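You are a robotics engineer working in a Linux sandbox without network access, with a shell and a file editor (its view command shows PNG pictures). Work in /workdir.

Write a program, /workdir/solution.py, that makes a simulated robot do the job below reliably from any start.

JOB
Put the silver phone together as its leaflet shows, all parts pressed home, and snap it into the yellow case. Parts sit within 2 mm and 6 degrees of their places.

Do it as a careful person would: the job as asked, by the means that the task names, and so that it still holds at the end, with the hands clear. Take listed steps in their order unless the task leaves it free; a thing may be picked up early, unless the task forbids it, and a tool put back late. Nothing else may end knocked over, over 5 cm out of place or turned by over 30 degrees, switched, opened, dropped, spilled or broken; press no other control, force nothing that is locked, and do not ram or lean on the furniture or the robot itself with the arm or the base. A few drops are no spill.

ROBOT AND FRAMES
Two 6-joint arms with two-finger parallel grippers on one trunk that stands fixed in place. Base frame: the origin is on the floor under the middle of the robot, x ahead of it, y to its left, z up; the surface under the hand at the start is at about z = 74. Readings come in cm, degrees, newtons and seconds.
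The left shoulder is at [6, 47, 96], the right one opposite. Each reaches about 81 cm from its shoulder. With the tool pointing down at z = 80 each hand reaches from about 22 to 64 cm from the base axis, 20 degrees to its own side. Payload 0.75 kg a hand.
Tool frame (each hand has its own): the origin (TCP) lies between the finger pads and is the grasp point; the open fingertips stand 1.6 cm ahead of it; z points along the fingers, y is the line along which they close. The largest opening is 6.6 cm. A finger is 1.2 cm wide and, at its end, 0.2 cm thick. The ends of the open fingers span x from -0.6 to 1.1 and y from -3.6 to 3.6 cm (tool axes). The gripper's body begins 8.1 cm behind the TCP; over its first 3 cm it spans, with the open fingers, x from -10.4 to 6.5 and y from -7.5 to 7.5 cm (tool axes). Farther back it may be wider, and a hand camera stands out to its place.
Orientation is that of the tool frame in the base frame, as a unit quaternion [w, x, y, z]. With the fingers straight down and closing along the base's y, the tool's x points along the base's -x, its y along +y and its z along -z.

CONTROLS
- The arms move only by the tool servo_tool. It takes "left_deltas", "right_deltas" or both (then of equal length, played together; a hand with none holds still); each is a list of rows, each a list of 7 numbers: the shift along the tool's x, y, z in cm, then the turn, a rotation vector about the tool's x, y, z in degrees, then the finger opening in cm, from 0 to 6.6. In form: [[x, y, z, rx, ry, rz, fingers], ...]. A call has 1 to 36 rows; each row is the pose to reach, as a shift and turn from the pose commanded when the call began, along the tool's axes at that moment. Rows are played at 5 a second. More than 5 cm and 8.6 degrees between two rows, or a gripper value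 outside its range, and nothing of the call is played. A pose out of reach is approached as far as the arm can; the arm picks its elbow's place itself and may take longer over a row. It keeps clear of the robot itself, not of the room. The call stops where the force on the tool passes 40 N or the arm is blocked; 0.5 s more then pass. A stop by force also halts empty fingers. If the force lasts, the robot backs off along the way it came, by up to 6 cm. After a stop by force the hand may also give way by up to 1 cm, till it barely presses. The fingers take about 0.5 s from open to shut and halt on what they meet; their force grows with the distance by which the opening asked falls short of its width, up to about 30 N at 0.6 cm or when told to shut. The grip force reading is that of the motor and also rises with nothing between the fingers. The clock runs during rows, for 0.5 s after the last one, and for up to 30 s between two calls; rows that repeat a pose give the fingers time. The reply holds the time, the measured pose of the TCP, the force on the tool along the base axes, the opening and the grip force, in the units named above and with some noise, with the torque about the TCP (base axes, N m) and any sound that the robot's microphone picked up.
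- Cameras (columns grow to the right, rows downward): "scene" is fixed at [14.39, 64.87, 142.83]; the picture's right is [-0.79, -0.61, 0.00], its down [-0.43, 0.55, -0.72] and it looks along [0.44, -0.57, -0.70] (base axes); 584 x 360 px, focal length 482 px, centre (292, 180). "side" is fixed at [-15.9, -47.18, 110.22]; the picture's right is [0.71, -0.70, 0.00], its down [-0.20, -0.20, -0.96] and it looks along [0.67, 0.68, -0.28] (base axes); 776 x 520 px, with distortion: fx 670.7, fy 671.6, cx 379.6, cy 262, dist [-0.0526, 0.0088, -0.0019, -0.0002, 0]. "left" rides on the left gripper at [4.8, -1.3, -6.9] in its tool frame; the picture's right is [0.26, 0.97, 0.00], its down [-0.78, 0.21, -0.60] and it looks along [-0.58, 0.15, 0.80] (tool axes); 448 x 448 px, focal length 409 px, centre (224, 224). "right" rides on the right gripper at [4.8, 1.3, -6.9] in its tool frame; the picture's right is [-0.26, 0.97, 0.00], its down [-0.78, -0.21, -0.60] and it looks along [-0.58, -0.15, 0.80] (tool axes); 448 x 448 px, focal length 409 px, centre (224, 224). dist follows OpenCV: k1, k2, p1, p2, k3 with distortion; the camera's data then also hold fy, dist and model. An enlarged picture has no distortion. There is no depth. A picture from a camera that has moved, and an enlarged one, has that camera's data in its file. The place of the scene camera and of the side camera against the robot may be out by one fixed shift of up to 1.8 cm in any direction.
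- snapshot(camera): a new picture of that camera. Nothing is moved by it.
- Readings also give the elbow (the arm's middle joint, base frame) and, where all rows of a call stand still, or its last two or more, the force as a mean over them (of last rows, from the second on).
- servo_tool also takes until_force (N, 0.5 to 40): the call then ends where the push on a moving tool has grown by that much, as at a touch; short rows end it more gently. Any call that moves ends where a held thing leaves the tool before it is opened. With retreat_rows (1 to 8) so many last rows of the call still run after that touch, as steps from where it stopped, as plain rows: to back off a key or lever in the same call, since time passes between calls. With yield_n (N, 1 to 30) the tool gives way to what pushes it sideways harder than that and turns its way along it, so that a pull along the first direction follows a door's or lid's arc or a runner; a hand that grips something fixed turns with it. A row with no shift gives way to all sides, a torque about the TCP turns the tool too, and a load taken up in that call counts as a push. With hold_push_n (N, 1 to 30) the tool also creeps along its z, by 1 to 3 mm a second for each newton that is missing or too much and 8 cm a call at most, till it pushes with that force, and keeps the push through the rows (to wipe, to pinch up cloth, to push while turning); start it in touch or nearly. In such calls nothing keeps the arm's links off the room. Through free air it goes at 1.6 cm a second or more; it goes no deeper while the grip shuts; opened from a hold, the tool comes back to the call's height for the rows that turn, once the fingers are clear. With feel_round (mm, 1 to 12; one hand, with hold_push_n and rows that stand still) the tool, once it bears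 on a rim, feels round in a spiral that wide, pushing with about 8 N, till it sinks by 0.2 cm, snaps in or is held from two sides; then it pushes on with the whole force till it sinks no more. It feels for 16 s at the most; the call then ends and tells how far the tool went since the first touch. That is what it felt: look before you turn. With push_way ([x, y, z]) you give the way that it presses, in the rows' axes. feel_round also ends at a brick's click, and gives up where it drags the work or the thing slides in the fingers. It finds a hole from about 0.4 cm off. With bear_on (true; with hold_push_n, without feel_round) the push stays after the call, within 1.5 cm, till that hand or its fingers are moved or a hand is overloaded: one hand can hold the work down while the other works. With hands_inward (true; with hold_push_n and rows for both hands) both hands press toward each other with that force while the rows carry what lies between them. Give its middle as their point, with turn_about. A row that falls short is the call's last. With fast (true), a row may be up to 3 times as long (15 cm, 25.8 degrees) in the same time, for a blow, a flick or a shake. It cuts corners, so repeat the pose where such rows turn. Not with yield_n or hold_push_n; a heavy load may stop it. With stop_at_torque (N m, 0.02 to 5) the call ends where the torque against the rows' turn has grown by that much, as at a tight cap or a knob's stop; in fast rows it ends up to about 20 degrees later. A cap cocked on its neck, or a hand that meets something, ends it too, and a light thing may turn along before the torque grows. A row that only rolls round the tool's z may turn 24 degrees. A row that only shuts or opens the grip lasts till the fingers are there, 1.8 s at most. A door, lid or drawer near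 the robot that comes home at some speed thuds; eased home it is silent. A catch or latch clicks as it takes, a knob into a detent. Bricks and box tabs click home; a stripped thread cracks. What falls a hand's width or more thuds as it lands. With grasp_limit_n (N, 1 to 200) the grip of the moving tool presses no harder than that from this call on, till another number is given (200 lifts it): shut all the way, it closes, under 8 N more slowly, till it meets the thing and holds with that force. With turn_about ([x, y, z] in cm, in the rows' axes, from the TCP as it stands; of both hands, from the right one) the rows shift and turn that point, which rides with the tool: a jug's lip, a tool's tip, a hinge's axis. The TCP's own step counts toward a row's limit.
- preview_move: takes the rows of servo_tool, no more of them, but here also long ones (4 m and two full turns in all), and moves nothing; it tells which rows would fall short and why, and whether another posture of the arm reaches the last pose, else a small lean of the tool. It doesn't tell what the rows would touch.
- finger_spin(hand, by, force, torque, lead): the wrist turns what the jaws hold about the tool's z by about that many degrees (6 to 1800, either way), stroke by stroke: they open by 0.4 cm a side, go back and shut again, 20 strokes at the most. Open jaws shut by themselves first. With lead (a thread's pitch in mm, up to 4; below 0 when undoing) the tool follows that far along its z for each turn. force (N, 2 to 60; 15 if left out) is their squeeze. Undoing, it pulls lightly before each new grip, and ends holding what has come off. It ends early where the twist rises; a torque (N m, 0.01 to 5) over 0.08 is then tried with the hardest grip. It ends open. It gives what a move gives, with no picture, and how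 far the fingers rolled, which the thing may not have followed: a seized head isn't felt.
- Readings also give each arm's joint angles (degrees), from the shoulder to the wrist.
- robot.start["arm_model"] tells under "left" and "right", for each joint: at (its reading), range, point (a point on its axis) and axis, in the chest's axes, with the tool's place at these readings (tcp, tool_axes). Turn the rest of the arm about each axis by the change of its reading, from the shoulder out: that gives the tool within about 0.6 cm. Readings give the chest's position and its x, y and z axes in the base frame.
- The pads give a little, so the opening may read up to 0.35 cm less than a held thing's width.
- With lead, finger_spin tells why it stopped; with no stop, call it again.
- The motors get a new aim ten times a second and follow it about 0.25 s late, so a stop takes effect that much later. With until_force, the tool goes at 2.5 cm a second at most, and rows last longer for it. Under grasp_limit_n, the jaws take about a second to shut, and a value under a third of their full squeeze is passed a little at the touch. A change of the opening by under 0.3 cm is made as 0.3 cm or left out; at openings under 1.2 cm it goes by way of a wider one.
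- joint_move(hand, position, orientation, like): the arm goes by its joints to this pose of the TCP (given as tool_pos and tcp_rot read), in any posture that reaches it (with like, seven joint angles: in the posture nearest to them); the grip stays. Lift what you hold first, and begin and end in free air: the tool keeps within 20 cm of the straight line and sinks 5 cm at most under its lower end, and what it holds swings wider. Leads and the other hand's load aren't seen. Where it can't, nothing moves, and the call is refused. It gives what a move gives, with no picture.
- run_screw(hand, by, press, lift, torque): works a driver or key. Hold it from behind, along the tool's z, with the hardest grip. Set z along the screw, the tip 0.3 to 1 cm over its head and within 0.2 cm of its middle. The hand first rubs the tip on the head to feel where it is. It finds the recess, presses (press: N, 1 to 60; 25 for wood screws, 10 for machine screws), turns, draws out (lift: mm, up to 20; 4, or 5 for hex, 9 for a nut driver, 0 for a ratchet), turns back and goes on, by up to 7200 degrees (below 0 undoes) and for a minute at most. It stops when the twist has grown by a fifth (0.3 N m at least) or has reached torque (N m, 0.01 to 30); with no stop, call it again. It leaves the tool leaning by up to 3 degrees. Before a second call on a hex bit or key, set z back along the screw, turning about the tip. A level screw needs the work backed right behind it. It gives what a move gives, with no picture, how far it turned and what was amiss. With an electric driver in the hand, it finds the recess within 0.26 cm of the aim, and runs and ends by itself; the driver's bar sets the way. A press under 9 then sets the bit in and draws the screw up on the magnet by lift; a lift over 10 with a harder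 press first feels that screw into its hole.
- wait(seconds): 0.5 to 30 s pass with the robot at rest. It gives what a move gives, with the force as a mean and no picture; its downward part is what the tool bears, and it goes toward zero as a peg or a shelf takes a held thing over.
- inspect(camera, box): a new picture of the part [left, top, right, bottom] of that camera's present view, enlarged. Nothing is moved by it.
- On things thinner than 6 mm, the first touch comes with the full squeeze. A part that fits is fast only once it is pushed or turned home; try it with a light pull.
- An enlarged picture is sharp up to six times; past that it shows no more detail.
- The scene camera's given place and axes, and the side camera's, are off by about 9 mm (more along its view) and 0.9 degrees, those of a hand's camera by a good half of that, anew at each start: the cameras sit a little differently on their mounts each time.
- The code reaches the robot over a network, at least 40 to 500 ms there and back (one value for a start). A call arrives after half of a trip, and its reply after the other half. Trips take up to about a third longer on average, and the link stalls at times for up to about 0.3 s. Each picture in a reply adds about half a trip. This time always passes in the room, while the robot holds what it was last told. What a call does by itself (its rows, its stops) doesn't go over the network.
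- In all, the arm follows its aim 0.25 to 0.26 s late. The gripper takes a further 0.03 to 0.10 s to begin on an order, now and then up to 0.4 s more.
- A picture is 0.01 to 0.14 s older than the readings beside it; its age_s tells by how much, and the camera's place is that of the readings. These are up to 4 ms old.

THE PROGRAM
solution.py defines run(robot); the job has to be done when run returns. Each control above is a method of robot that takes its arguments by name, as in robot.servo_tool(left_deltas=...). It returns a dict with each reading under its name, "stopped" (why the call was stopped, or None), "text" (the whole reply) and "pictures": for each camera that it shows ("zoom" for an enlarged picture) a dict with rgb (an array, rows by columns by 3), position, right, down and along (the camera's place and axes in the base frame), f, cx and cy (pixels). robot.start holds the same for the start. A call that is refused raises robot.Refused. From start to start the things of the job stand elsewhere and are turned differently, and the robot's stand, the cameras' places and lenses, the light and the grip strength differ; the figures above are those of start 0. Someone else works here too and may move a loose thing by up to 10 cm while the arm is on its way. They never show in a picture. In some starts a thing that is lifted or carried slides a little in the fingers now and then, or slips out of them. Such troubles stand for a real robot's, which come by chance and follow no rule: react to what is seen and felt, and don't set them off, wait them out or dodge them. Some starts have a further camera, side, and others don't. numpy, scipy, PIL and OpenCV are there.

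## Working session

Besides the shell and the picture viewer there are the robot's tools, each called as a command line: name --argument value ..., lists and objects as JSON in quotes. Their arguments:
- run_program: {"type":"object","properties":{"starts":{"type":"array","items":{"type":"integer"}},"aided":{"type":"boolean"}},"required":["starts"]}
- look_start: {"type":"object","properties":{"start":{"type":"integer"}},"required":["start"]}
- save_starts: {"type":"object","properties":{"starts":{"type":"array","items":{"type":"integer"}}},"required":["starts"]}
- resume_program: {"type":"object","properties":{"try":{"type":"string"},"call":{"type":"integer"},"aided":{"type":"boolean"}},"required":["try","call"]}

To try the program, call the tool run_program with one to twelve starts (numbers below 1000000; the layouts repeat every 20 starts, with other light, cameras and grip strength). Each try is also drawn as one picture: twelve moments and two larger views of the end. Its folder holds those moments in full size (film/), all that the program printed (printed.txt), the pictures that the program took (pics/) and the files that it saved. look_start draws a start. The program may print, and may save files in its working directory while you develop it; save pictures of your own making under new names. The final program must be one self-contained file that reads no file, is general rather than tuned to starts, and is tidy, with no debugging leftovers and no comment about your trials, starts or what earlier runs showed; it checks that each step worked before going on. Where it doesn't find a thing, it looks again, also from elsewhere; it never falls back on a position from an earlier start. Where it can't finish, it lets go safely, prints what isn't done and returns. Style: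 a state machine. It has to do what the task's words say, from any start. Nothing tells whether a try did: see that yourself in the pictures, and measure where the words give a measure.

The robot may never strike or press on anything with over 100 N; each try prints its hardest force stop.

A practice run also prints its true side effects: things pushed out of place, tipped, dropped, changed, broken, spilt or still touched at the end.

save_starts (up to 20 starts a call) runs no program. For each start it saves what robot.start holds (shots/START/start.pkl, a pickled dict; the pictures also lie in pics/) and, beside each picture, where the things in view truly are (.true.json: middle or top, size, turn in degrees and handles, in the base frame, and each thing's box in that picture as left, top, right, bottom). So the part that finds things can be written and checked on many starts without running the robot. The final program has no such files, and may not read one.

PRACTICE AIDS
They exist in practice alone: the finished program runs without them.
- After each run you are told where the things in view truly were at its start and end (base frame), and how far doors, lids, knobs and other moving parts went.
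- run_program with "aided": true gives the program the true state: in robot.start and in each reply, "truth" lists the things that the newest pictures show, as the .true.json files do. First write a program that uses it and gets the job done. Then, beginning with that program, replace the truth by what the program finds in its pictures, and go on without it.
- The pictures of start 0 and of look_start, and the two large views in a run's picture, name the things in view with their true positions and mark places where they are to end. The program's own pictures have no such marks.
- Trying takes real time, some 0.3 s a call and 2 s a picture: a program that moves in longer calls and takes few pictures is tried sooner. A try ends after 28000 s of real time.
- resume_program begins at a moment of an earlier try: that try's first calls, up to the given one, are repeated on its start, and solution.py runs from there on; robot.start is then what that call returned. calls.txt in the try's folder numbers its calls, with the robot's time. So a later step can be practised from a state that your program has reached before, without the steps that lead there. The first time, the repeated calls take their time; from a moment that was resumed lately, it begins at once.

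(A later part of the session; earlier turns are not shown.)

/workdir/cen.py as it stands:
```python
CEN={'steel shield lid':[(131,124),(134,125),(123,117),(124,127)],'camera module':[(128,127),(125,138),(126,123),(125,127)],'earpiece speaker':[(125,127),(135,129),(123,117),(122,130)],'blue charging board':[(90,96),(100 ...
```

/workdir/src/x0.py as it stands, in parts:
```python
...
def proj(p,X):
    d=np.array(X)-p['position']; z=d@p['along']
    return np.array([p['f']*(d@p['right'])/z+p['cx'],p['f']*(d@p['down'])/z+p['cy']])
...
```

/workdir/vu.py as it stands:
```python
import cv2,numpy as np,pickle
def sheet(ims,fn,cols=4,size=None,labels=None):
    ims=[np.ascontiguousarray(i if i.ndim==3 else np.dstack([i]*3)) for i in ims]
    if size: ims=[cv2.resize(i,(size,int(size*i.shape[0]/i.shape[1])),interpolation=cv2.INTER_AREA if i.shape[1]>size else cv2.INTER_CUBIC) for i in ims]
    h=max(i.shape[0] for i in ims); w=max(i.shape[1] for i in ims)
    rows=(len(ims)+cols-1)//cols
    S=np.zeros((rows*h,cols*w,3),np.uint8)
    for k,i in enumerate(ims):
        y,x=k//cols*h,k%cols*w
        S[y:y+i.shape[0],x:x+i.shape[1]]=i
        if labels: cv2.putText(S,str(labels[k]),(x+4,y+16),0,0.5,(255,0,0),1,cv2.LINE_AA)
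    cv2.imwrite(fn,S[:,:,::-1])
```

View /workdir/v/a.png

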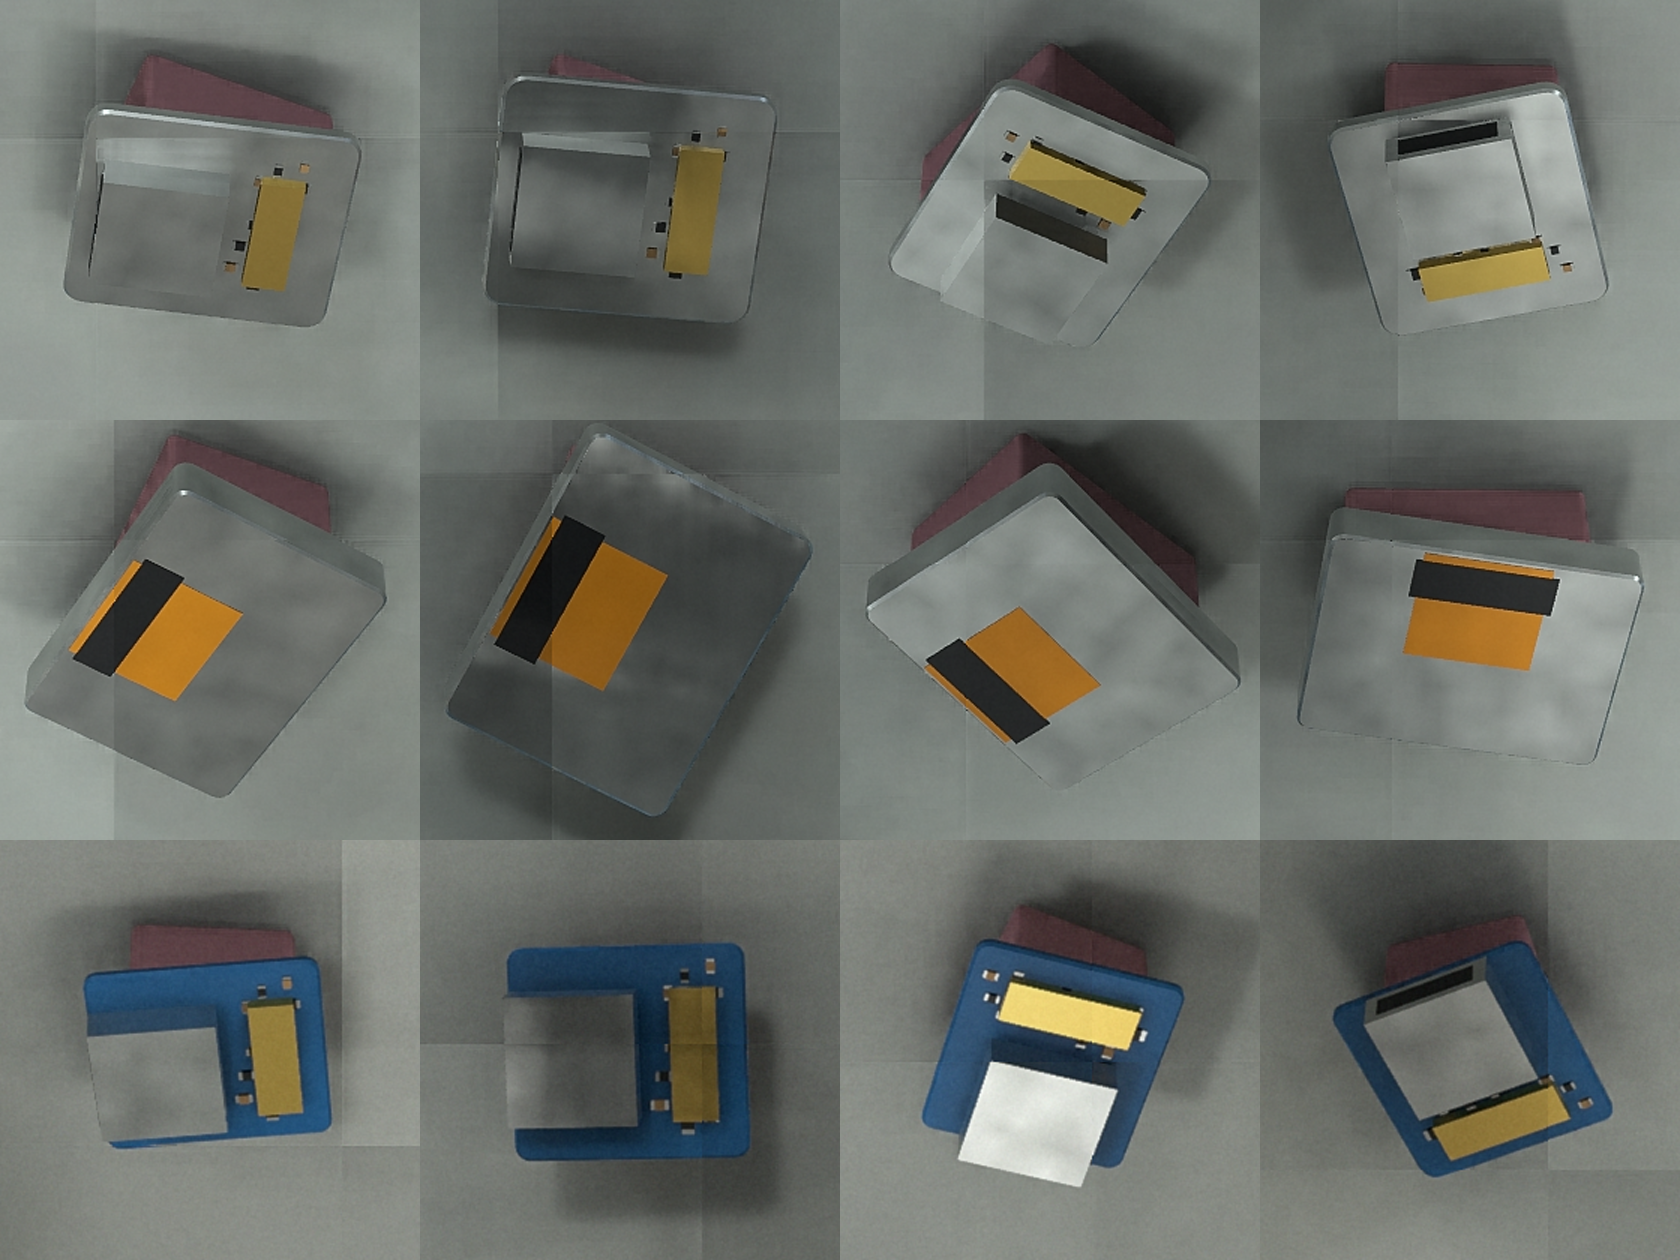

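View /workdir/v/b.png

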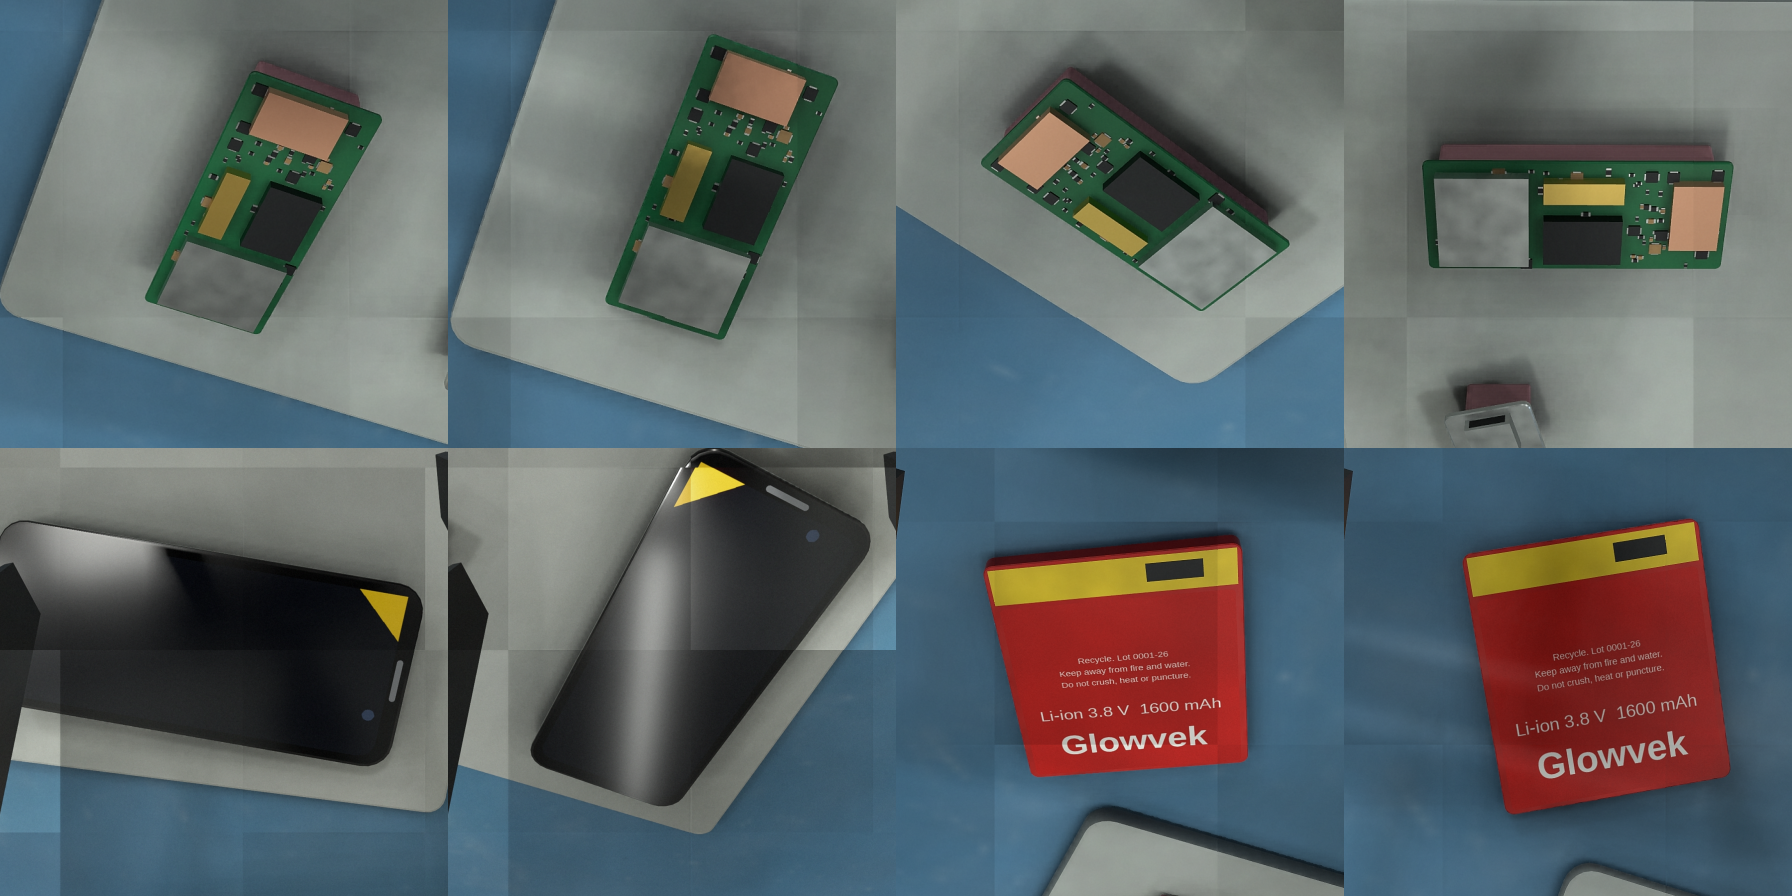

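```bash
cd /workdir; cat > src/a_geom.py <<'E'
import math
from dataclasses import dataclass

import cv2
import numpy as np
from scipy.optimize import least_squares
from scipy.spatial.transform import Rotation


# ---------------------------------------------------------------- rigid motions (cm, degrees)

def pose(position=(0, 0, 0), turn=None):
    T = np.eye(4)
    T[:3, 3] = position
    if turn is not None:
        T[:3, :3] = turn
    return T


def inv(T):
    return pose(-T[:3, :3].T @ T[:3, 3], T[:3, :3].T)


def rot(vector):
    return Rotation.from_rotvec(vector, degrees=True).as_matrix()


def rotvec(R):
    return Rotation.from_matrix(R[:3, :3]).as_rotvec(degrees=True)


def flat(x, y, z, yaw):
    return pose((x, y, z), rot([0, 0, yaw]))


def yaw_of(T):
    return math.degrees(math.atan2(T[1, 0] - T[0, 1], T[0, 0] + T[1, 1]))


def tilt_of(T):
    return math.degrees(math.acos(np.clip(T[2, 2], -1, 1)))


def wrap(angle):
    return (angle + 180) % 360 - 180


def carry(T, points):
    return np.asarray(points, float) @ T[:3, :3].T + T[:3, 3]


def nudge(T, step):
    """T shifted and turned along its own axes."""
    return T @ pose(step[:3], rot(step[3:]))


def between(A, B):
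    """The shift and turn, along A's axes, that lead from A to B."""
    D = inv(A) @ B
    return np.r_[D[:3, 3], rotvec(D)]


def norm(v):
    return float(np.linalg.norm(v))
E
cat > src/b_vision.py <<'E'


# ---------------------------------------------------------------- outlines in pictures

# How the inside of an outline differs in colour from what lies round it.
CONTRAST = {
    "any": (0, 0, 0), "light": (.33, .33, .33), "dark": (-.33, -.33, -.33), "yellow": (.4, .4, -.8),
    "red": (.8, -.4, -.4), "warm": (.7, 0, -.7), "green": (-.9, 1.2, -.3), "blue": (-.7, 0, .7),
}
KEYS = list(CONTRAST)
WEIGHTS = np.array(list(CONTRAST.values()), np.float32)


def box(x, y, sx, sy, r=0.0):
    """Corners, anticlockwise, of a rectangle with rounded corners."""
    points = []
    for k, (a, b) in enumerate([(1, 1), (-1, 1), (-1, -1), (1, -1)]):
        for t in np.radians(90 * k + (np.linspace(0, 90, 7) if r > 0.3 else np.array([0, 90] if r else [0]))):
            points.append((x + a * (sx / 2 - r) + r * math.cos(t), y + b * (sy / 2 - r) + r * math.sin(t)))
    return np.array(points)


def disc(x, y, r):
    t = np.linspace(0, 2 * math.pi, 16, endpoint=False)
    return np.c_[x + r * np.cos(t), y + r * np.sin(t)]


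@dataclass
class Outline:
    """A closed edge at height z. A wall below it ends at 'foot'; seen from its open side, the edge shows there."""
    corners: np.ndarray
    z: float
    contrast: str
    foot: float = None
    hollow: bool = False
    tag: str = ""
    weight: float = 1.0


class Shape:
    """Points along a thing's outlines, and the blocks (low and high corner) of it that can hide them."""

    def __init__(self, outlines, spacing, blocks=(), counts=None):
        rows, self.tags, self.counts = [], [], []
        for o in outlines:
            for a, b in zip(o.corners, np.roll(o.corners, -1, axis=0)):
                length = norm(b - a)
                n = counts[len(self.counts)] if counts else int(length / spacing + 0.5) * (length > 0.17)
                self.counts.append(n)
                for k in range(n):
                    along = (b - a) / length
                    p = (a + b) / 2 + along * (k - (n - 1) / 2) * (length - min(0.1, length / 2)) / n
                    rows.append([*p, o.z, o.z if o.foot is None else o.foot, along[1], -along[0],
                                 -1 if o.hollow else 1, KEYS.index(o.contrast), o.weight])
                    self.tags.append(o.tag)
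        rows = np.array(rows)
        self.top, self.foot, self.side = rows[:, :3], rows[:, 3], rows[:, 6]
        self.out = np.c_[rows[:, 4:6], np.zeros(len(rows))]
        self.along = np.cross([0, 0, 1], self.out)
        self.key, self.weight = rows[:, 7].astype(int), rows[:, 8]
        self.tags = np.array(self.tags)
        self.blocks = np.array(blocks, float).reshape(-1, 2, 3)

    def seen_from(self, eye):
        """The edge points as they show from this place, and which of them are in plain view."""
        points = self.top.copy()
        facing = self.side * np.einsum("ij,ij->i", eye - points, self.out) > 0
        points[facing, 2] = self.foot[facing]
        return points, ~hidden(points, eye, self.blocks)


def hidden(points, eye, blocks):
    ray = eye - points
    ray[np.abs(ray) < 1e-9] = 1e-9
    gone = np.zeros(len(points), bool)
    for low, high in blocks:
        a, b = (low + 0.01 - points) / ray, (high - 0.01 - points) / ray
        gone |= np.maximum(np.minimum(a, b).max(1), 0) < np.maximum(a, b).min(1)
    return gone


class Picture:
    """A picture, the pixels that show the room rather than the hand, and its camera's given pose."""

    def __init__(self, data):
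        self.rgb = np.asarray(data["rgb"], np.float32)
        self.f, self.centre = data["f"], np.array([data["cx"], data["cy"]]) - 0.5
        axes = np.array([data["right"], data["down"], data["along"]]).T
        self.given = pose(data["position"], Rotation.from_matrix(axes).as_matrix())
        self.clear = np.ones(self.rgb.shape[:2], np.uint8)
        self.blurs = {}

    def project(self, points):
        return self.f * points[..., :2] / np.maximum(points[..., 2:], 0.3) + self.centre

    def blurred(self, level):
        if level not in self.blurs:
            self.blurs[level] = cv2.GaussianBlur(self.rgb, (0, 0), 0.6 * 2 ** level)
        return self.blurs[level]

    def shows(self, pixels, margin=2):
        h, w = self.clear.shape
        u, v = np.round(pixels).astype(int).T
        inside = (u >= margin) & (u < w - margin) & (v >= margin) & (v < h - margin)
        return inside & (self.clear[v.clip(0, h - 1), u.clip(0, w - 1)] > 0)

    def cover(self, points, grow=0):
        """Marks the hull of these points (camera axes) as hidden."""
        hull = cv2.convexHull(np.round(self.project(points)).clip(-2e4, 2e4).astype(np.int32))
        cv2.fillConvexPoly(self.clear, hull, 0)
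        if grow:
            cv2.polylines(self.clear, [hull], True, 0, int(2 * grow))


def find_edges(picture, points, along, out, key, reach):
    """Looks across each edge (camera axes), up to 'reach' cm or 2 px to both sides.

    Gives the pixels found, the directions across, the contrast there and the reach in pixels."""
    pixels = picture.project(points)
    way = picture.project(points + 0.01 * along) - pixels
    way /= np.linalg.norm(way, axis=1, keepdims=True) + 1e-12
    across = np.c_[way[:, 1], -way[:, 0]]
    across *= np.sign(np.einsum("ij,ij->i", across, picture.project(points + 0.01 * out) - pixels) + 1e-12)[:, None]
    span = max(2.0, reach * picture.f / np.median(points[:, 2]))
    level = max(0, round(math.log2(span / 5)))
    step = 0.5 * 2 ** level
    n = int(span / step) + 1
    offsets = np.arange(-n - 2, n + 3) * step
    profile = 0
    for side in (-2, 0, 2):
        grid = (pixels + side * step * way)[:, None] + offsets[None, :, None] * across[:, None]
        profile = profile + cv2.remap(picture.blurred(level), grid.astype(np.float32), None, cv2.INTER_CUBIC,
                                      borderMode=cv2.BORDER_REPLICATE) / 3
    change = (profile[:, :-2] - profile[:, 2:]) * 2.5
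    response = np.where((key == 0)[:, None], np.linalg.norm(change, axis=2) * 0.577,
                        np.einsum("ijk,ik->ij", change, WEIGHTS[key]))
    left, mid, right = response[:, :-2], response[:, 1:-1], response[:, 2:]
    peaks = np.where((mid > left) & (mid >= right) & (mid > 0), mid, 0)
    best = np.argmax(np.sqrt(peaks) * np.exp(-0.7 * (offsets[2:-2] / span) ** 2), axis=1)
    i = np.arange(len(points))
    a, b, c = left[i, best], mid[i, best], right[i, best]
    shift = offsets[2:-2][best] + step * np.clip(0.5 * (c - a) / np.maximum(2 * b - a - c, 1e-6), -0.5, 0.5)
    return pixels + shift[:, None] * across, across, peaks[i, best], span


@dataclass
class Fit:
    T: np.ndarray       # the thing in the camera's axes
    score: float        # share of the edges in view that were found where they belong
    seen: float         # share of the edges that are in view
    info: np.ndarray    # inverse covariance of a nudge of T, from the pictures alone
    found: np.ndarray   # for each edge point: 1 found, 0 missing, nan out of view


def edges_of(pictures, shape, T, reach, use=None):
    """For each picture: the shape's points in view, where their edges were found, and how sure that is."""
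    points, visible = shape.seen_from(inv(T)[:3, 3])
    if use is not None:
        visible = visible & use
    inside = carry(T, points)
    for picture in pictures:
        i = np.flatnonzero(visible & picture.shows(picture.project(inside)) & (inside[:, 2] > 2))
        if len(i):
            pixels, across, contrast, span = find_edges(picture, inside[i], shape.along[i] @ T[:3, :3].T,
                                                        shape.out[i] @ T[:3, :3].T, shape.key[i], reach)
            sure = np.clip((contrast - 4) / 12, 0, 1) * picture.shows(pixels)
            yield picture, i, points[i], pixels, across, sure, span


def fit(pictures, shape, guess, spread, reaches=(0.3, 0.15, 0.07, 0.03, 0.015), use=None, start=None):
    """Lays the shape over pictures taken from one place. 'spread' tells how far the guess may be out."""
    T = (guess if start is None else start).copy()
    prior = np.diag(1 / np.square(spread))
    info, found = np.zeros((6, 6)), np.full(len(shape.top), np.nan)
    for reach in reaches:
        views = list(edges_of(pictures, shape, T, reach, use))
        for round_ in range(5):
            info, pull = np.zeros((6, 6)), np.zeros(6)
            found[:] = np.nan
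            for picture, i, points, pixels, across, sure, span in views:
                inside = carry(T, points)
                miss = np.einsum("ij,ij->i", pixels - picture.project(inside), across)
                slope = np.c_[across, -np.einsum("ij,ij->i", across, inside[:, :2]) / inside[:, 2]]
                slope = slope * (picture.f / inside[:, 2:]) @ T[:3, :3]
                J = np.c_[slope, np.radians(np.cross(points, slope))]
                scale = max(0.35, span * (0.5, 0.35, 0.25, 0.18, 0.18)[round_])
                w = shape.weight[i] * sure / (1 + (miss / scale) ** 2) ** 2 / (1.5 * scale) ** 2
                info += J.T @ (w[:, None] * J)
                pull += J.T @ (w * miss)
                near = np.abs(miss) < np.maximum(0.9, 0.02 * picture.f / inside[:, 2])
                found[i] = np.fmax(found[i], near * sure)
            T = nudge(T, np.linalg.solve(info + prior, pull + prior @ between(T, guess)))
    shown = ~np.isnan(found)
    score = np.average(found[shown], weights=shape.weight[shown]) if shown.any() else 0.0
    return Fit(T, float(score), float(shape.weight[shown].sum() / shape.weight.sum()), info, found)


def from_above(picture, plane, half, cell):
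    """The picture as a map of the x-y plane of 'plane' (camera axes), and which cells of it are in view."""
    n = 2 * int(half / cell) + 1
    K = np.array([[picture.f, 0, picture.centre[0]], [0, picture.f, picture.centre[1]], [0, 0, 1]])
    H = K @ plane[:3, [0, 1, 3]] @ np.array([[cell, 0, -(n // 2) * cell], [0, cell, -(n // 2) * cell], [0, 0, 1]])
    level = max(0, round(math.log2(0.7 * cell * picture.f / max(plane[2, 3], 8))))
    flags = cv2.INTER_LINEAR | cv2.WARP_INVERSE_MAP
    view = cv2.warpPerspective(picture.blurred(level), H, (n, n), flags=flags, borderMode=cv2.BORDER_REPLICATE)
    clear = cv2.warpPerspective(picture.clear * 255, H, (n, n), flags=flags) > 250
    v, u = np.mgrid[:n, :n]
    return view, clear & (H[2, 0] * u + H[2, 1] * v + H[2, 2] > 2)


def search(picture, shape, plane, half, yaws, cell, count=3, use=None):
    """Poses on 'plane' (camera axes), within 'half' cm of its origin, at which the shape's edges match best."""
    eye = inv(plane)[:3, 3]
    level = float(np.median(shape.top[:, 2]))
    pad = int((np.linalg.norm(shape.top[:, :2], axis=1).max() + 1) / cell) + 2
    n = 2 * int(half / cell) + 1
    view, clear = from_above(picture, plane @ pose((0, 0, level)), (n // 2 + pad + 0.5) * cell, cell)
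    clear = cv2.erode(clear.astype(np.uint8), np.ones((3, 3), np.uint8))
    gx, gy = cv2.Sobel(view, cv2.CV_32F, 1, 0) / 4, cv2.Sobel(view, cv2.CV_32F, 0, 1) / 4
    maps = {}

    def response(key, sector):
        sector %= 12 if key == 0 else 24
        if (key, sector) not in maps:
            c, s = math.cos(sector * math.pi / 12), math.sin(sector * math.pi / 12)
            if key == 0:
                size = np.sqrt((gx * gx + gy * gy).mean(2))
                part = np.sqrt(np.square(c * gx + s * gy).mean(2))
            else:
                x, y = gx @ WEIGHTS[key], gy @ WEIGHTS[key]
                size, part = np.hypot(x, y), np.maximum(-(c * x + s * y), 0)
            match = ((part / (size + 1e-3)) ** 8 * size / (size + 12) * clear).astype(np.float32)
            maps[key, sector] = 0.5 * (match + cv2.dilate(match, np.ones((3, 3), np.uint8))) + 0.15 * (1 - clear)
        return maps[key, sector]

    best, best_yaw = np.zeros((n, n), np.float32), np.zeros((n, n), np.float32)
    for yaw in yaws:
        turn = flat(0, 0, 0, yaw)
        points, visible = shape.seen_from(carry(inv(turn), eye))
        i = np.flatnonzero(visible if use is None else visible & use)
        i = i[np.linspace(0, len(i) - 1, min(len(i), 130)).astype(int)]
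        points, out = carry(turn, points[i]), shape.out[i] @ turn[:3, :3].T
        spots = points[:, :2] + (points[:, :2] - eye[:2]) * (points[:, 2:] - level) / (eye[2] - points[:, 2:])
        spots = np.round(spots / cell).astype(int).clip(-pad, pad) + pad
        sectors = np.round(np.arctan2(out[:, 1], out[:, 0]) * 12 / math.pi).astype(int)
        total = np.zeros((n, n), np.float32)
        for (u, v), key, sector, w in zip(spots, shape.key[i], sectors, shape.weight[i] / shape.weight[i].sum()):
            total += np.float32(w) * response(key, sector)[v:v + n, u:u + n]
        best_yaw[total > best] = yaw
        best = np.maximum(best, total)
    results = []
    for _ in range(count):
        v, u = np.unravel_index(np.argmax(best), best.shape)
        results.append((float(best[v, u]), plane @ flat((u - n // 2) * cell, (v - n // 2) * cell, 0, best_yaw[v, u])))
        cv2.circle(best, (int(u), int(v)), max(2, pad // 5), 0, -1)
    return results
E
cat > dev.py <<'E'
import glob,pickle,sys
for _f in ['a_geom','b_vision']: exec(open(f'/workdir/src/{_f}.py').read())
from vu import sheet
def draw(pic,shape,T,found=None,crop=True,size=None,r=1):
    im=pic.rgb.astype(np.uint8).copy()
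    im[pic.clear==0]=im[pic.clear==0]//2+np.array([0,0,60],np.uint8)
    P,vis=shape.seen_from(inv(T)[:3,3]); px=pic.project(carry(T,P))
    x0=y0=0; k=1
    if crop:
        lo=np.maximum(px.min(0)-25,0).astype(int); hi=np.minimum(px.max(0)+25,im.shape[1::-1]).astype(int)
        if (hi-lo).min()>10: im=im[lo[1]:hi[1],lo[0]:hi[0]]; px=px-lo
    if size:
        k=size/max(im.shape[:2]); im=cv2.resize(im,None,fx=k,fy=k,interpolation=cv2.INTER_CUBIC if k>1 else cv2.INTER_AREA); px=(px+.5)*k-.5
    im=np.ascontiguousarray(im)
    for j in np.flatnonzero(vis):
        c=(255,0,255) if found is None else (0,255,255) if np.isnan(found[j]) else (0,255,0) if found[j]>.5 else (255,0,0)
        cv2.circle(im,tuple(np.round(px[j].clip(-9999,9999)*16).astype(int).tolist()),int(r*16),c,-1,cv2.LINE_AA,4)
    return im
def truthT(t): return flat(t['centre'][0],t['centre'][1],t['foot_top_z'][0],t['yaw'])
def ortho(pic,T,z,half,cell,grid=1.0):
    v,c=from_above(pic,T@pose((0,0,z)),half,cell); v=np.ascontiguousarray(v[::-1].astype(np.uint8)); n=len(v)
    for k in range(-int(half/grid),int(half/grid)+1):
        p=int(round(n//2+k*grid/cell))
        for j in range(-int(half/grid),int(half/grid)+1):
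            q=int(round(n//2+j*grid/cell)); cv2.drawMarker(v,(p,q),(255,0,0) if k and j else (0,255,0),cv2.MARKER_CROSS,5,1)
    return v
E
cat > t1.py <<'E'
from dev import *
o=pickle.load(open('runs/006_start5/out.pkl','rb'))
sh=Shape([Outline(box(0,0,12.8,5.9,.9),.55,'any',foot=.05)],.25)
ims=[]
for k in (0,2,3):
    p=Picture(o[('silver phone frame',k)]); T0=inv(p.given)@truthT(o['T']['silver phone frame'])
    s,T=search(p,sh,T0,3,np.arange(-6,7,2),.15)[0]
    F=fit([p],sh,T,[1,1,1,5,5,5],(.5,.4,.3,.2,.1,.05)); print(s,F.score,between(T0,F.T).round(2))
    v=ortho(p,F.T,.15,7,.0125); ims.append(v[280:-280])
sheet(ims,'v/a.png',1)
E
python3 t1.py
```

```text
0.6154241561889648 0.6910883162895011 [-1.9   0.47 -0.59 -2.7   2.13  2.24]
0.5166547298431396 0.8803182932444744 [-0.25  1.69 -1.5   0.13  1.73  1.29]
0.5518827438354492 0.8529401671969228 [-1.21  1.4  -1.32 -0.39  2.01  2.11]
```

View /workdir/v/a.png

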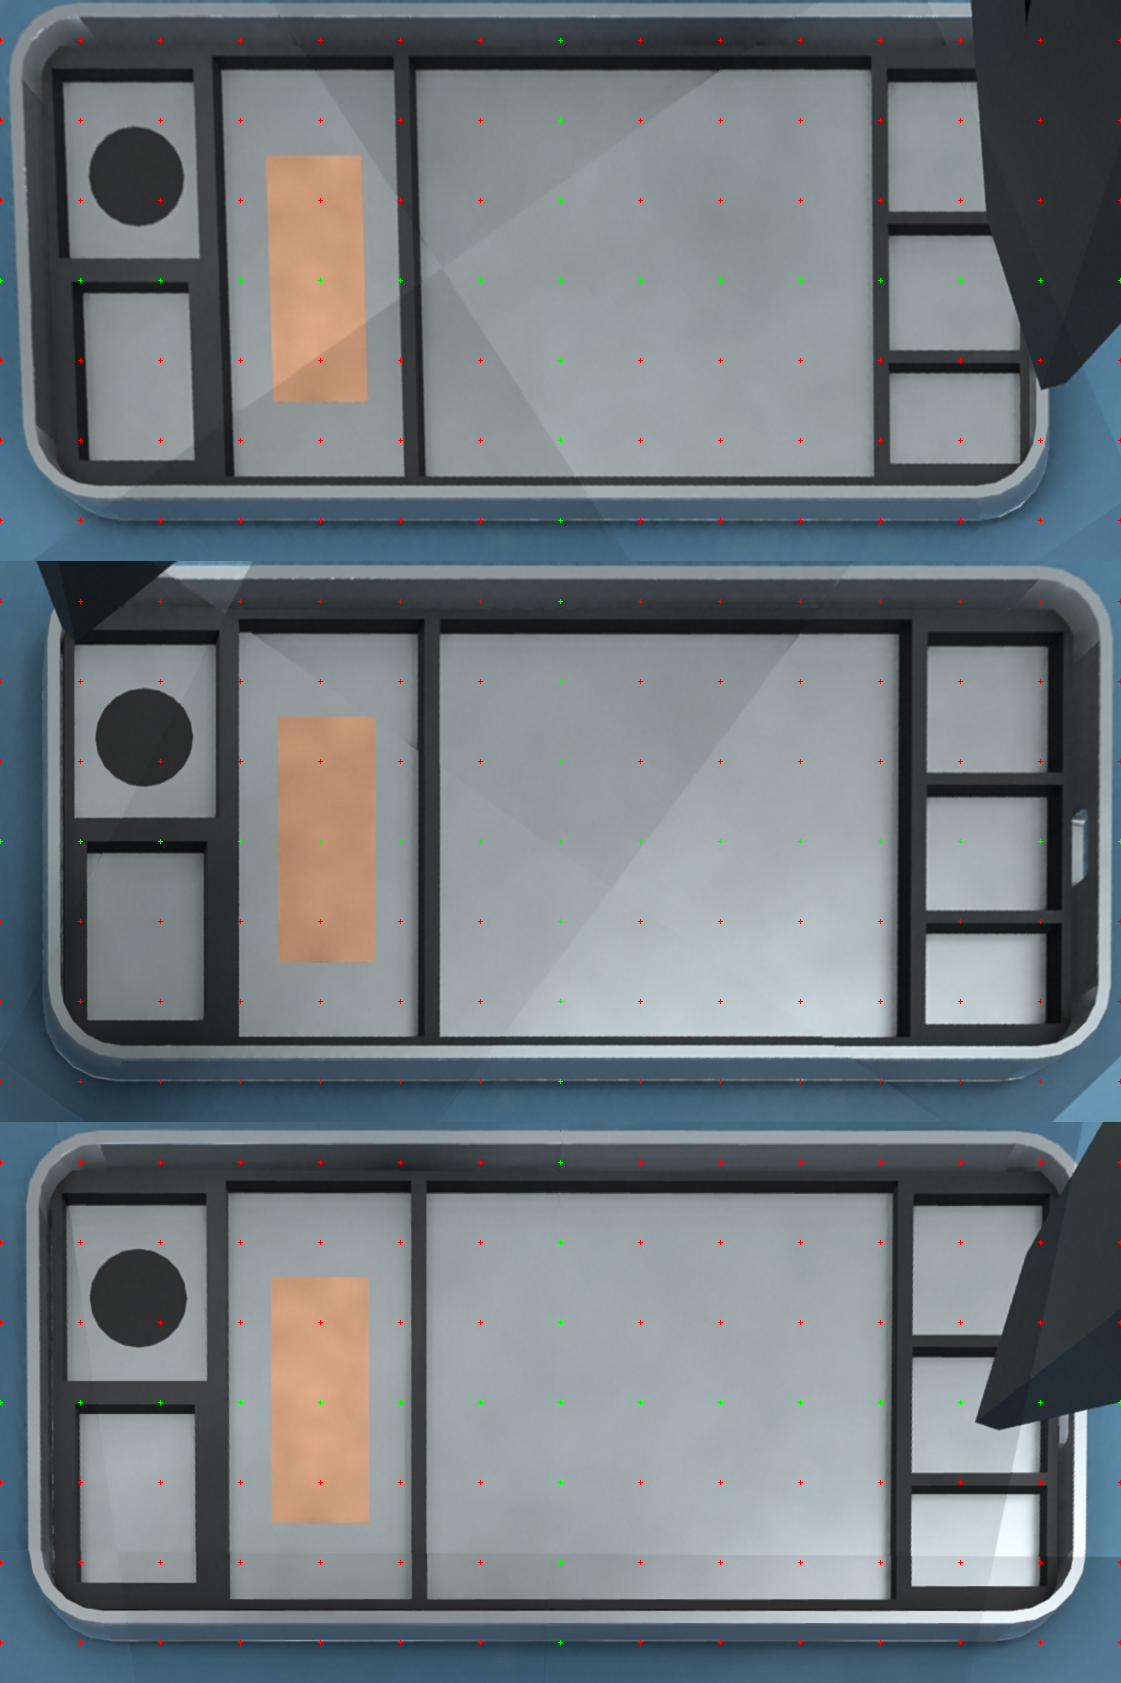

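```bash
cd /workdir; cat > t2.py <<'E'
from dev import *
from cen import CEN
o=pickle.load(open('runs/006_start5/out.pkl','rb'))
ims=[];lab=[]
for n,(sx,sy,h,r,key,k) in {'steel shield lid':(1.9,1.7,.1,.15,'any',1),'camera module':(1.7,2.2,.4,.1,'any',1),'earpiece speaker':(1.4,2.1,.4,.1,'dark',1),'blue charging board':(1.6,1.5,.08,.1,'blue',1),'square loudspeaker':(1.6,1.6,.4,.1,'dark',1),'vibration motor':(1.6,1.2,.4,.1,'warm',1),'green logic board':(2.2,5,.08,.1,'green',1),'slim red battery':(5.7,5,.4,.1,'red',1),'black touch screen':(12.7,5.8,.3,.85,'dark',1),'yellow phone case':(13.3,6.4,.9,1.1,'yellow',2)}.items():
    sh=Shape([Outline(box(0,0,sx,sy,r),h,key,foot=0)],.08 if sx<3 else .2)
    p=Picture(o[(n,k) if 'case' not in n else ('silver phone frame',0)]); T0=inv(p.given)@truthT(o['T'][n])
    s,T=search(p,sh,T0,3,np.arange(-6,7,2),.06 if sx<3 else .15)[0]
    F=fit([p],sh,T,[1,1,1,3,3,5],(.2,.1,.05,.03)); print(n,round(s,2),round(F.score,2),between(T0,F.T).round(2))
    half=1.25 if max(sx,sy)<3 else 3 if sx<6 else 7
    ims.append(ortho(p,F.T,h,half,half/(200 if half<7 else 400),.5 if half<2 else 1)); 
sheet(ims[:8],'v/a.png',4)
sheet([i[180:-180] for i in ims[8:]],'v/b.png',2)
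E
python3 t2.py
```

```text
steel shield lid 0.41 0.49 [-0.84  0.36  0.49  0.87  0.27  1.44]
camera module 0.53 0.42 [-1.34  0.27 -0.34  0.99  0.31  0.99]
earpiece speaker 0.62 1.0 [ 0.37  1.61 -1.51  2.24 -0.55  0.35]
blue charging board 0.61 0.76 [ 0.87  0.13 -1.1   0.15 -0.72 -0.85]
square loudspeaker 0.78 0.75 [ 0.75  0.25 -0.25  1.33 -1.74 -0.91]
vibration motor 0.76 0.98 [ 0.39 -0.89 -1.34 -1.89 -0.82 -0.97]
green logic board 0.5 0.99 [-1.49  0.7  -1.27  1.21  2.6   1.34]
slim red battery 0.65 1.0 [-1.17 -1.14 -1.52 -2.61  1.48 -0.06]
black touch screen 0.66 0.6 [ 1.29  0.22 -0.58  1.32 -4.53 -2.62]
yellow phone case 0.81 0.99 [-2.21  1.65 -0.59  0.38  1.71  1.68]
```

View /workdir/v/a.png

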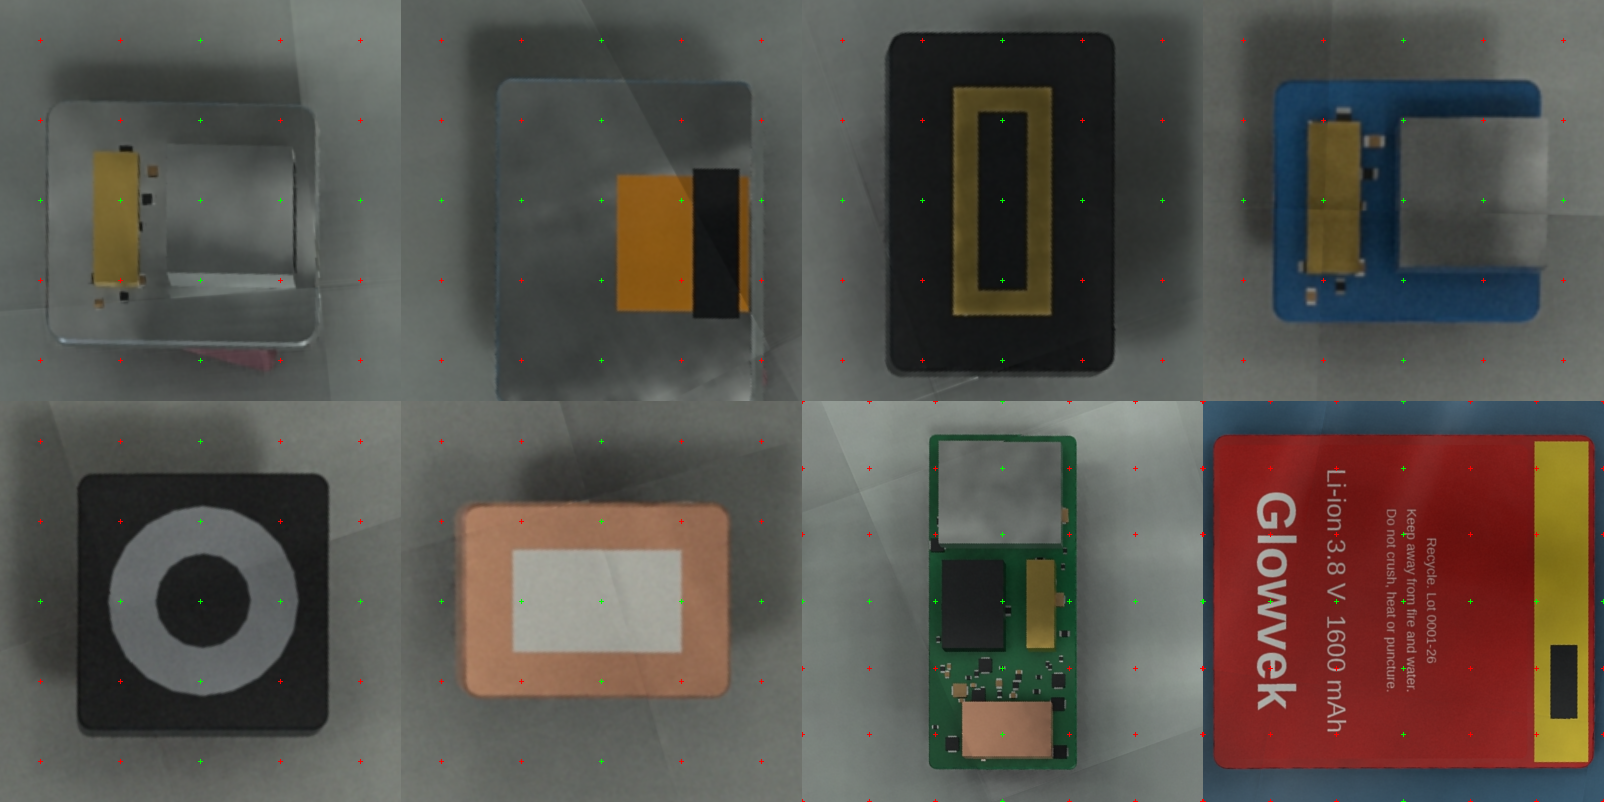

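View /workdir/v/b.png

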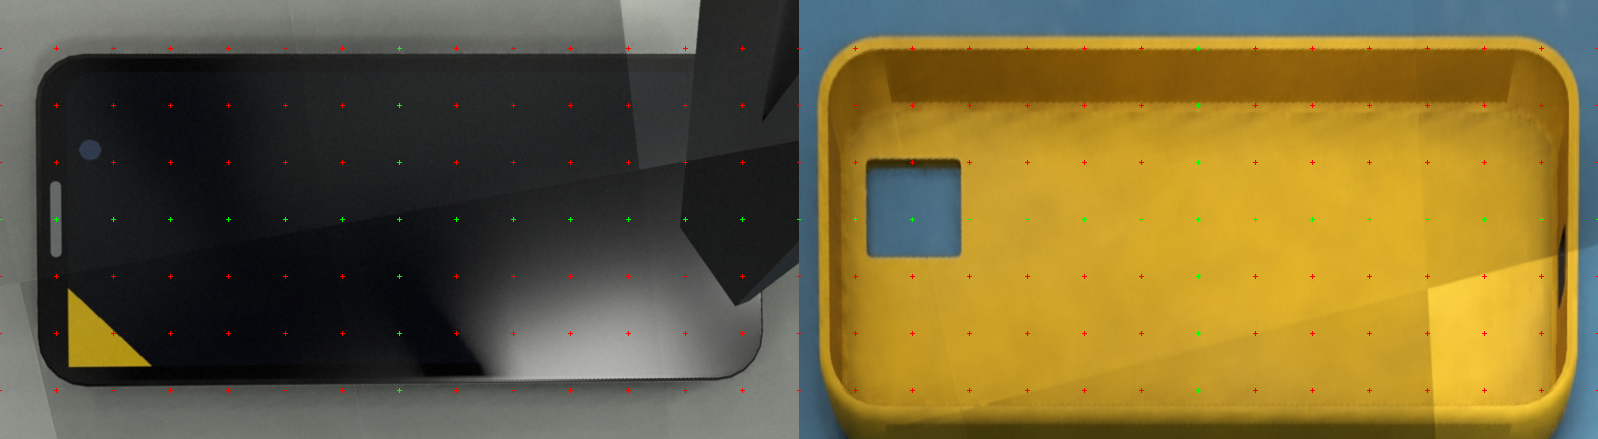

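```bash
cd /workdir; cat > pm.py <<'E'
# parametric models for measuring
from dev import *
class Pm:
    def __init__(s): s.v={}; s.pre=''
    def __call__(s,name,val): return s.v.setdefault(s.pre+name,val)
    def box(s,n,x,y,sx,sy,r=0,fx=False,fy=False):
        return box(x if fx else s(n+'x',x),y if fy else s(n+'y',y),s(n+'sx',sx),s(n+'sy',sy),r)
def blk(c,z0,z1): return [[*c.min(0),z0],[*c.max(0),z1]]
O=Outline
def m_frame(P):
    fl,rb,h=P('floor',.09),P('rib',.26),P('h',.6)
    L=[O(P.box('p'+n,*b),rb,'light',fl,True,n) for n,b in dict(camera=(-5.2,1.33,1.8,2.3),earpiece=(-5.2,-1.25,1.5,2.2),logic=(-3,0,2.3,5.1),battery=(1.25,0,5.8,5.1),speaker=(5.25,1.63,1.7,1.7),charger=(5.25,-.15,1.7,1.55),motor=(5.25,-1.75,1.7,1.25)).items()]
    L+=[O(P.box('cu',-3,0,1.22,3.05),fl,'warm',tag='logic'),O(disc(P('dx',-5.22),P('dy',1.3),P('dr',.6)),fl,'dark',tag='camera')]
    L+=[O(P.box('in',0,0,12.5,5.6,.7,1,1),h,'dark',tag='rim'),O(P.box('out',0,0,12.8,5.9,.85,1,1),h,'any',P('foot',.05),tag='out')]
    return L,.2,[[[-6.4,-2.95,0],[6.4,-2.8,.6]],[[-6.4,2.8,0],[6.4,2.95,.6]],[[-6.4,-2.95,0],[-6.25,2.95,.6]],[[6.25,-2.95,0],[6.4,2.95,.6]]]
def m_case(P):
    return [O(P.box('out',0,0,13.3,6.4,1.1,1,1),P('h',.88),'yellow',P('foot',.1)),O(P.box('hole',-5,1.3,1.66,1.66,.1),P('floor',.12),'blue',0,True)],.2,[[[-6.65,-3.2,0],[6.65,-3,.9]],[[-6.65,3,0],[6.65,3.2,.9]],[[-6.65,-3.2,0],[-6.45,3.2,.9]],[[6.45,-3.2,0],[6.65,3.2,.9]]]
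def m_battery(P):
    h=P('h',.4)
    return [O(P.box('out',0,0,5.7,5,.12,1,1),h,'red',P('foot',0.02)),O(P.box('y',2.37,0,.81,4.8,0,0,1),h,'green'),O(P.box('k',2.41,-1.2,.42,1.1),h,'dark')],.15,[]
def m_screen(P):
    h=P('h',.3)
    return [O(P.box('out',0,0,12.7,5.8,.8,1,1),h,'any',P('foot',.15)),O(np.array([(P('tx',-5.8),P('ty2',-1.22)),(P('tx',0),P('ty',-2.57)),(P('tx2',-4.33),P('ty',0))]),h,'yellow'),O(P.box('slot',-6.02,0,.2,1.34,.08,0,1),h,'light')],.15,[]
def m_logic(P):
    h=P('h',.08); c=[P.box('can',-.02,1.6,1.85,1.55),P.box('chip',-.42,-.05,.92,1.3),P.box('gold',.58,-.05,.42,1.3),P.box('cu',.08,-1.93,1.33,.84)]
    z=[P('zcan',.25),P('zchip',.25),P('zgold',.25),P('zcu',.25)]
    return [O(P.box('out',0,0,2.2,5,.1,1,1),h,'green',0),O(c[0],z[0],'light'),O(c[1],z[1],'dark',h),O(c[2],z[2],'warm'),O(c[3],z[3],'red')],.1,[blk(a,h,b) for a,b in zip(c,z)]
def m_shield(P):
    h=P('h',.1); c=[P.box('gold',-.47,0,.32,.94,0,0,1),P.box('can',.33,0,.9,.9,0,0,1)]; z=[P('zgold',.2),P('zcan',.38)]
    return [O(P.box('out',0,0,1.9,1.7,.15,1,1),h,'any',0),O(c[0],z[0],'yellow',h),O(c[1],z[1],'any')],.06,[blk(a,h,b) for a,b in zip(c,z)]
def m_charger(P):
    h=P('h',.08); c=[P.box('gold',-.45,0,.32,.94,0,0,1),P.box('can',.38,0,.9,.9,0,0,1)]; z=[P('zgold',.2),P('zcan',.38)]
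    return [O(P.box('out',0,0,1.65,1.5,.1,1,1),h,'blue',0),O(c[0],z[0],'yellow',h),O(c[1],z[1],'warm')],.06,[blk(a,h,b) for a,b in zip(c,z)]
def m_camera(P):
    h=P('h',.4); k=P.box('k',.61,0,.3,1,0,0,1)
    return [O(P.box('out',0,0,1.7,2.2,.1,1,1),h,'any',0),O(P.box('or',.39,0,.88,.9,0,0,1),P('zor',.41),'warm'),O(k,P('zk',.42),'dark')],.06,[blk(k,.3,.47)]
def m_earpiece(P):
    h=P('h',.4)
    return [O(P.box('out',0,0,1.4,2.1,.1,1,1),h,'dark',0),O(P.box('g',0,0,.62,1.42,0,1,1),P('zg',.4),'light'),O(P.box('k',0,0,.3,1.11,0,1,1),P('zg',.4),'dark')],.06,[]
def m_speaker(P):
    h=P('h',.4)
    return [O(P.box('out',0,0,1.6,1.6,.1,1,1),h,'dark',0),O(disc(0,0,P('r1',.6)),P('zg',.4),'light'),O(disc(0,0,P('r2',.3))[::2],P('zg',.4),'dark')],.06,[]
def m_motor(P):
    h=P('h',.4)
    return [O(P.box('out',0,0,1.65,1.2,.1,1,1),h,'warm',0),O(P.box('w',0,0,1.06,.64,0,1,1),P('zg',.4),'blue')],.06,[]
def m_board(P):
    return [O(box(0,0,17,17,.8),P('h',.5),'warm',P('foot',.0))],.3,[]
NAMES=dict(frame='silver phone frame',case='yellow phone case',battery='slim red battery',screen='black touch screen',logic='green logic board',shield='steel shield lid',charger='blue charging board',camera='camera module',earpiece='earpiece speaker',speaker='square loudspeaker',motor='vibration motor')
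P=Pm(); CN={}
def build(n):
    P.pre=n+'.'; L,sp,b=globals()['m_'+n](P); s=Shape(L,sp,b,CN.get(n)); CN[n]=s.counts; P.pre=''; return s
E
cat > t3.py <<'E'
from pm import *
o=pickle.load(open('runs/006_start5/out.pkl','rb'))
ims=[]
for n,full in NAMES.items():
    sh=build(n)
    for k in range(4):
        p=Picture(o[(full,k) if n!='case' else ('silver phone frame',k)]); T0=inv(p.given)@truthT(o['T'][full])
        s,T=search(p,sh,T0,3.5,np.arange(-6,7,2),.06 if sh.top.max()<2 else .12)[0]
        F=fit([p],sh,T,[1,1,1,3,3,5],(.3,.2,.1,.05,.03) if sh.top.max()>2 else (.12,.08,.05,.03)); print(n,k,round(s,2),round(F.score,2),(inv(p.given@F.T@inv(truthT(o['T'][full])))@p.given)[:3,3].round(2)-p.given[:3,3].round(2))
        if k in(0,2): ims.append(draw(p,sh,F.T,F.found,size=290,r=.7))
sheet(ims,'v/a.png',6)
E
python3 t3.py
```

```text
frame 0 0.53 0.47 [-0.56 -0.68  1.08]
frame 1 0.52 0.42 [ 0.08 -1.28  1.17]
frame 2 0.47 0.37 [-1.12 -0.14  0.88]
frame 3 0.53 0.41 [-0.07 -0.62  1.16]
case 0 0.8 0.81 [-1.08 -0.82  1.32]
case 1 0.79 0.8 [-0.97 -0.79  1.44]
case 2 0.3 0.35 [-0.75  1.69  0.  ]
case 3 0.55 0.7 [-1.48 -0.65  0.78]
battery 0 0.69 1.0 [-1.13 -0.79  1.2 ]
battery 1 0.58 1.0 [-0.59 -0.65  1.69]
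battery 2 0.56 0.98 [-1.31  0.93  1.01]
battery 3 0.68 0.99 [ 0.54 -1.14  1.33]
screen 0 0.65 0.5 [ 0.51  0.03 -0.02]
screen 1 0.68 0.79 [-0.39  0.95  0.55]
screen 2 0.65 0.63 [0.51 0.52 0.71]
screen 3 0.67 0.82 [-0.83  0.15  0.67]
logic 0 0.59 0.86 [-1.03 -0.05  1.64]
logic 1 0.57 0.79 [-0.02  0.09  2.06]
logic 2 0.53 0.78 [-0.81  1.31  1.08]
logic 3 0.6 0.84 [ 0.54 -1.12  1.55]
shield 0 0.54 0.77 [-1.21 -0.31  1.06]
shield 1 0.43 0.47 [ 0.16 -1.56 -0.62]
shield 2 0.48 0.79 [-1.43  0.29  1.63]
shield 3 0.59 0.91 [ 0.54 -0.82  1.97]
charger 0 0.61 0.83 [-1.09  0.27  0.83]
charger 1 0.66 0.91 [-0.14 -0.28  1.26]
charger 2 0.63 0.56 [0.09 0.97 1.07]
charger 3 0.54 0.78 [-0.35 -0.81  1.  ]
camera 0 0.64 0.99 [-1.06 -0.61  1.35]
camera 1 0.57 0.91 [-0.38 -0.82  1.54]
camera 2 0.5 0.45 [-0.88  0.2   0.  ]
camera 3 0.54 0.91 [-0.23 -0.93  1.76]
earpiece 0 0.72 0.85 [-1.49 -0.49  1.17]
earpiece 1 0.64 1.0 [-0.37 -0.56  1.73]
earpiece 2 0.67 1.0 [-1.51  0.63  1.76]
earpiece 3 0.76 0.93 [ 0.28 -1.84  0.68]
speaker 0 0.82 0.91 [-0.13  0.33  0.96]
speaker 1 0.79 1.0 [-0.14  0.01  0.35]
speaker 2 0.79 0.73 [0.3  0.37 0.63]
speaker 3 0.73 0.76 [-0.34  0.03  0.34]
motor 0 0.61 0.88 [-1.2   0.81  0.8 ]
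motor 1 0.69 0.99 [-0.47  0.3   1.31]
motor 2 0.62 0.85 [0.03 0.88 1.53]
motor 3 0.55 0.83 [-0.65 -0.83  1.05]
```

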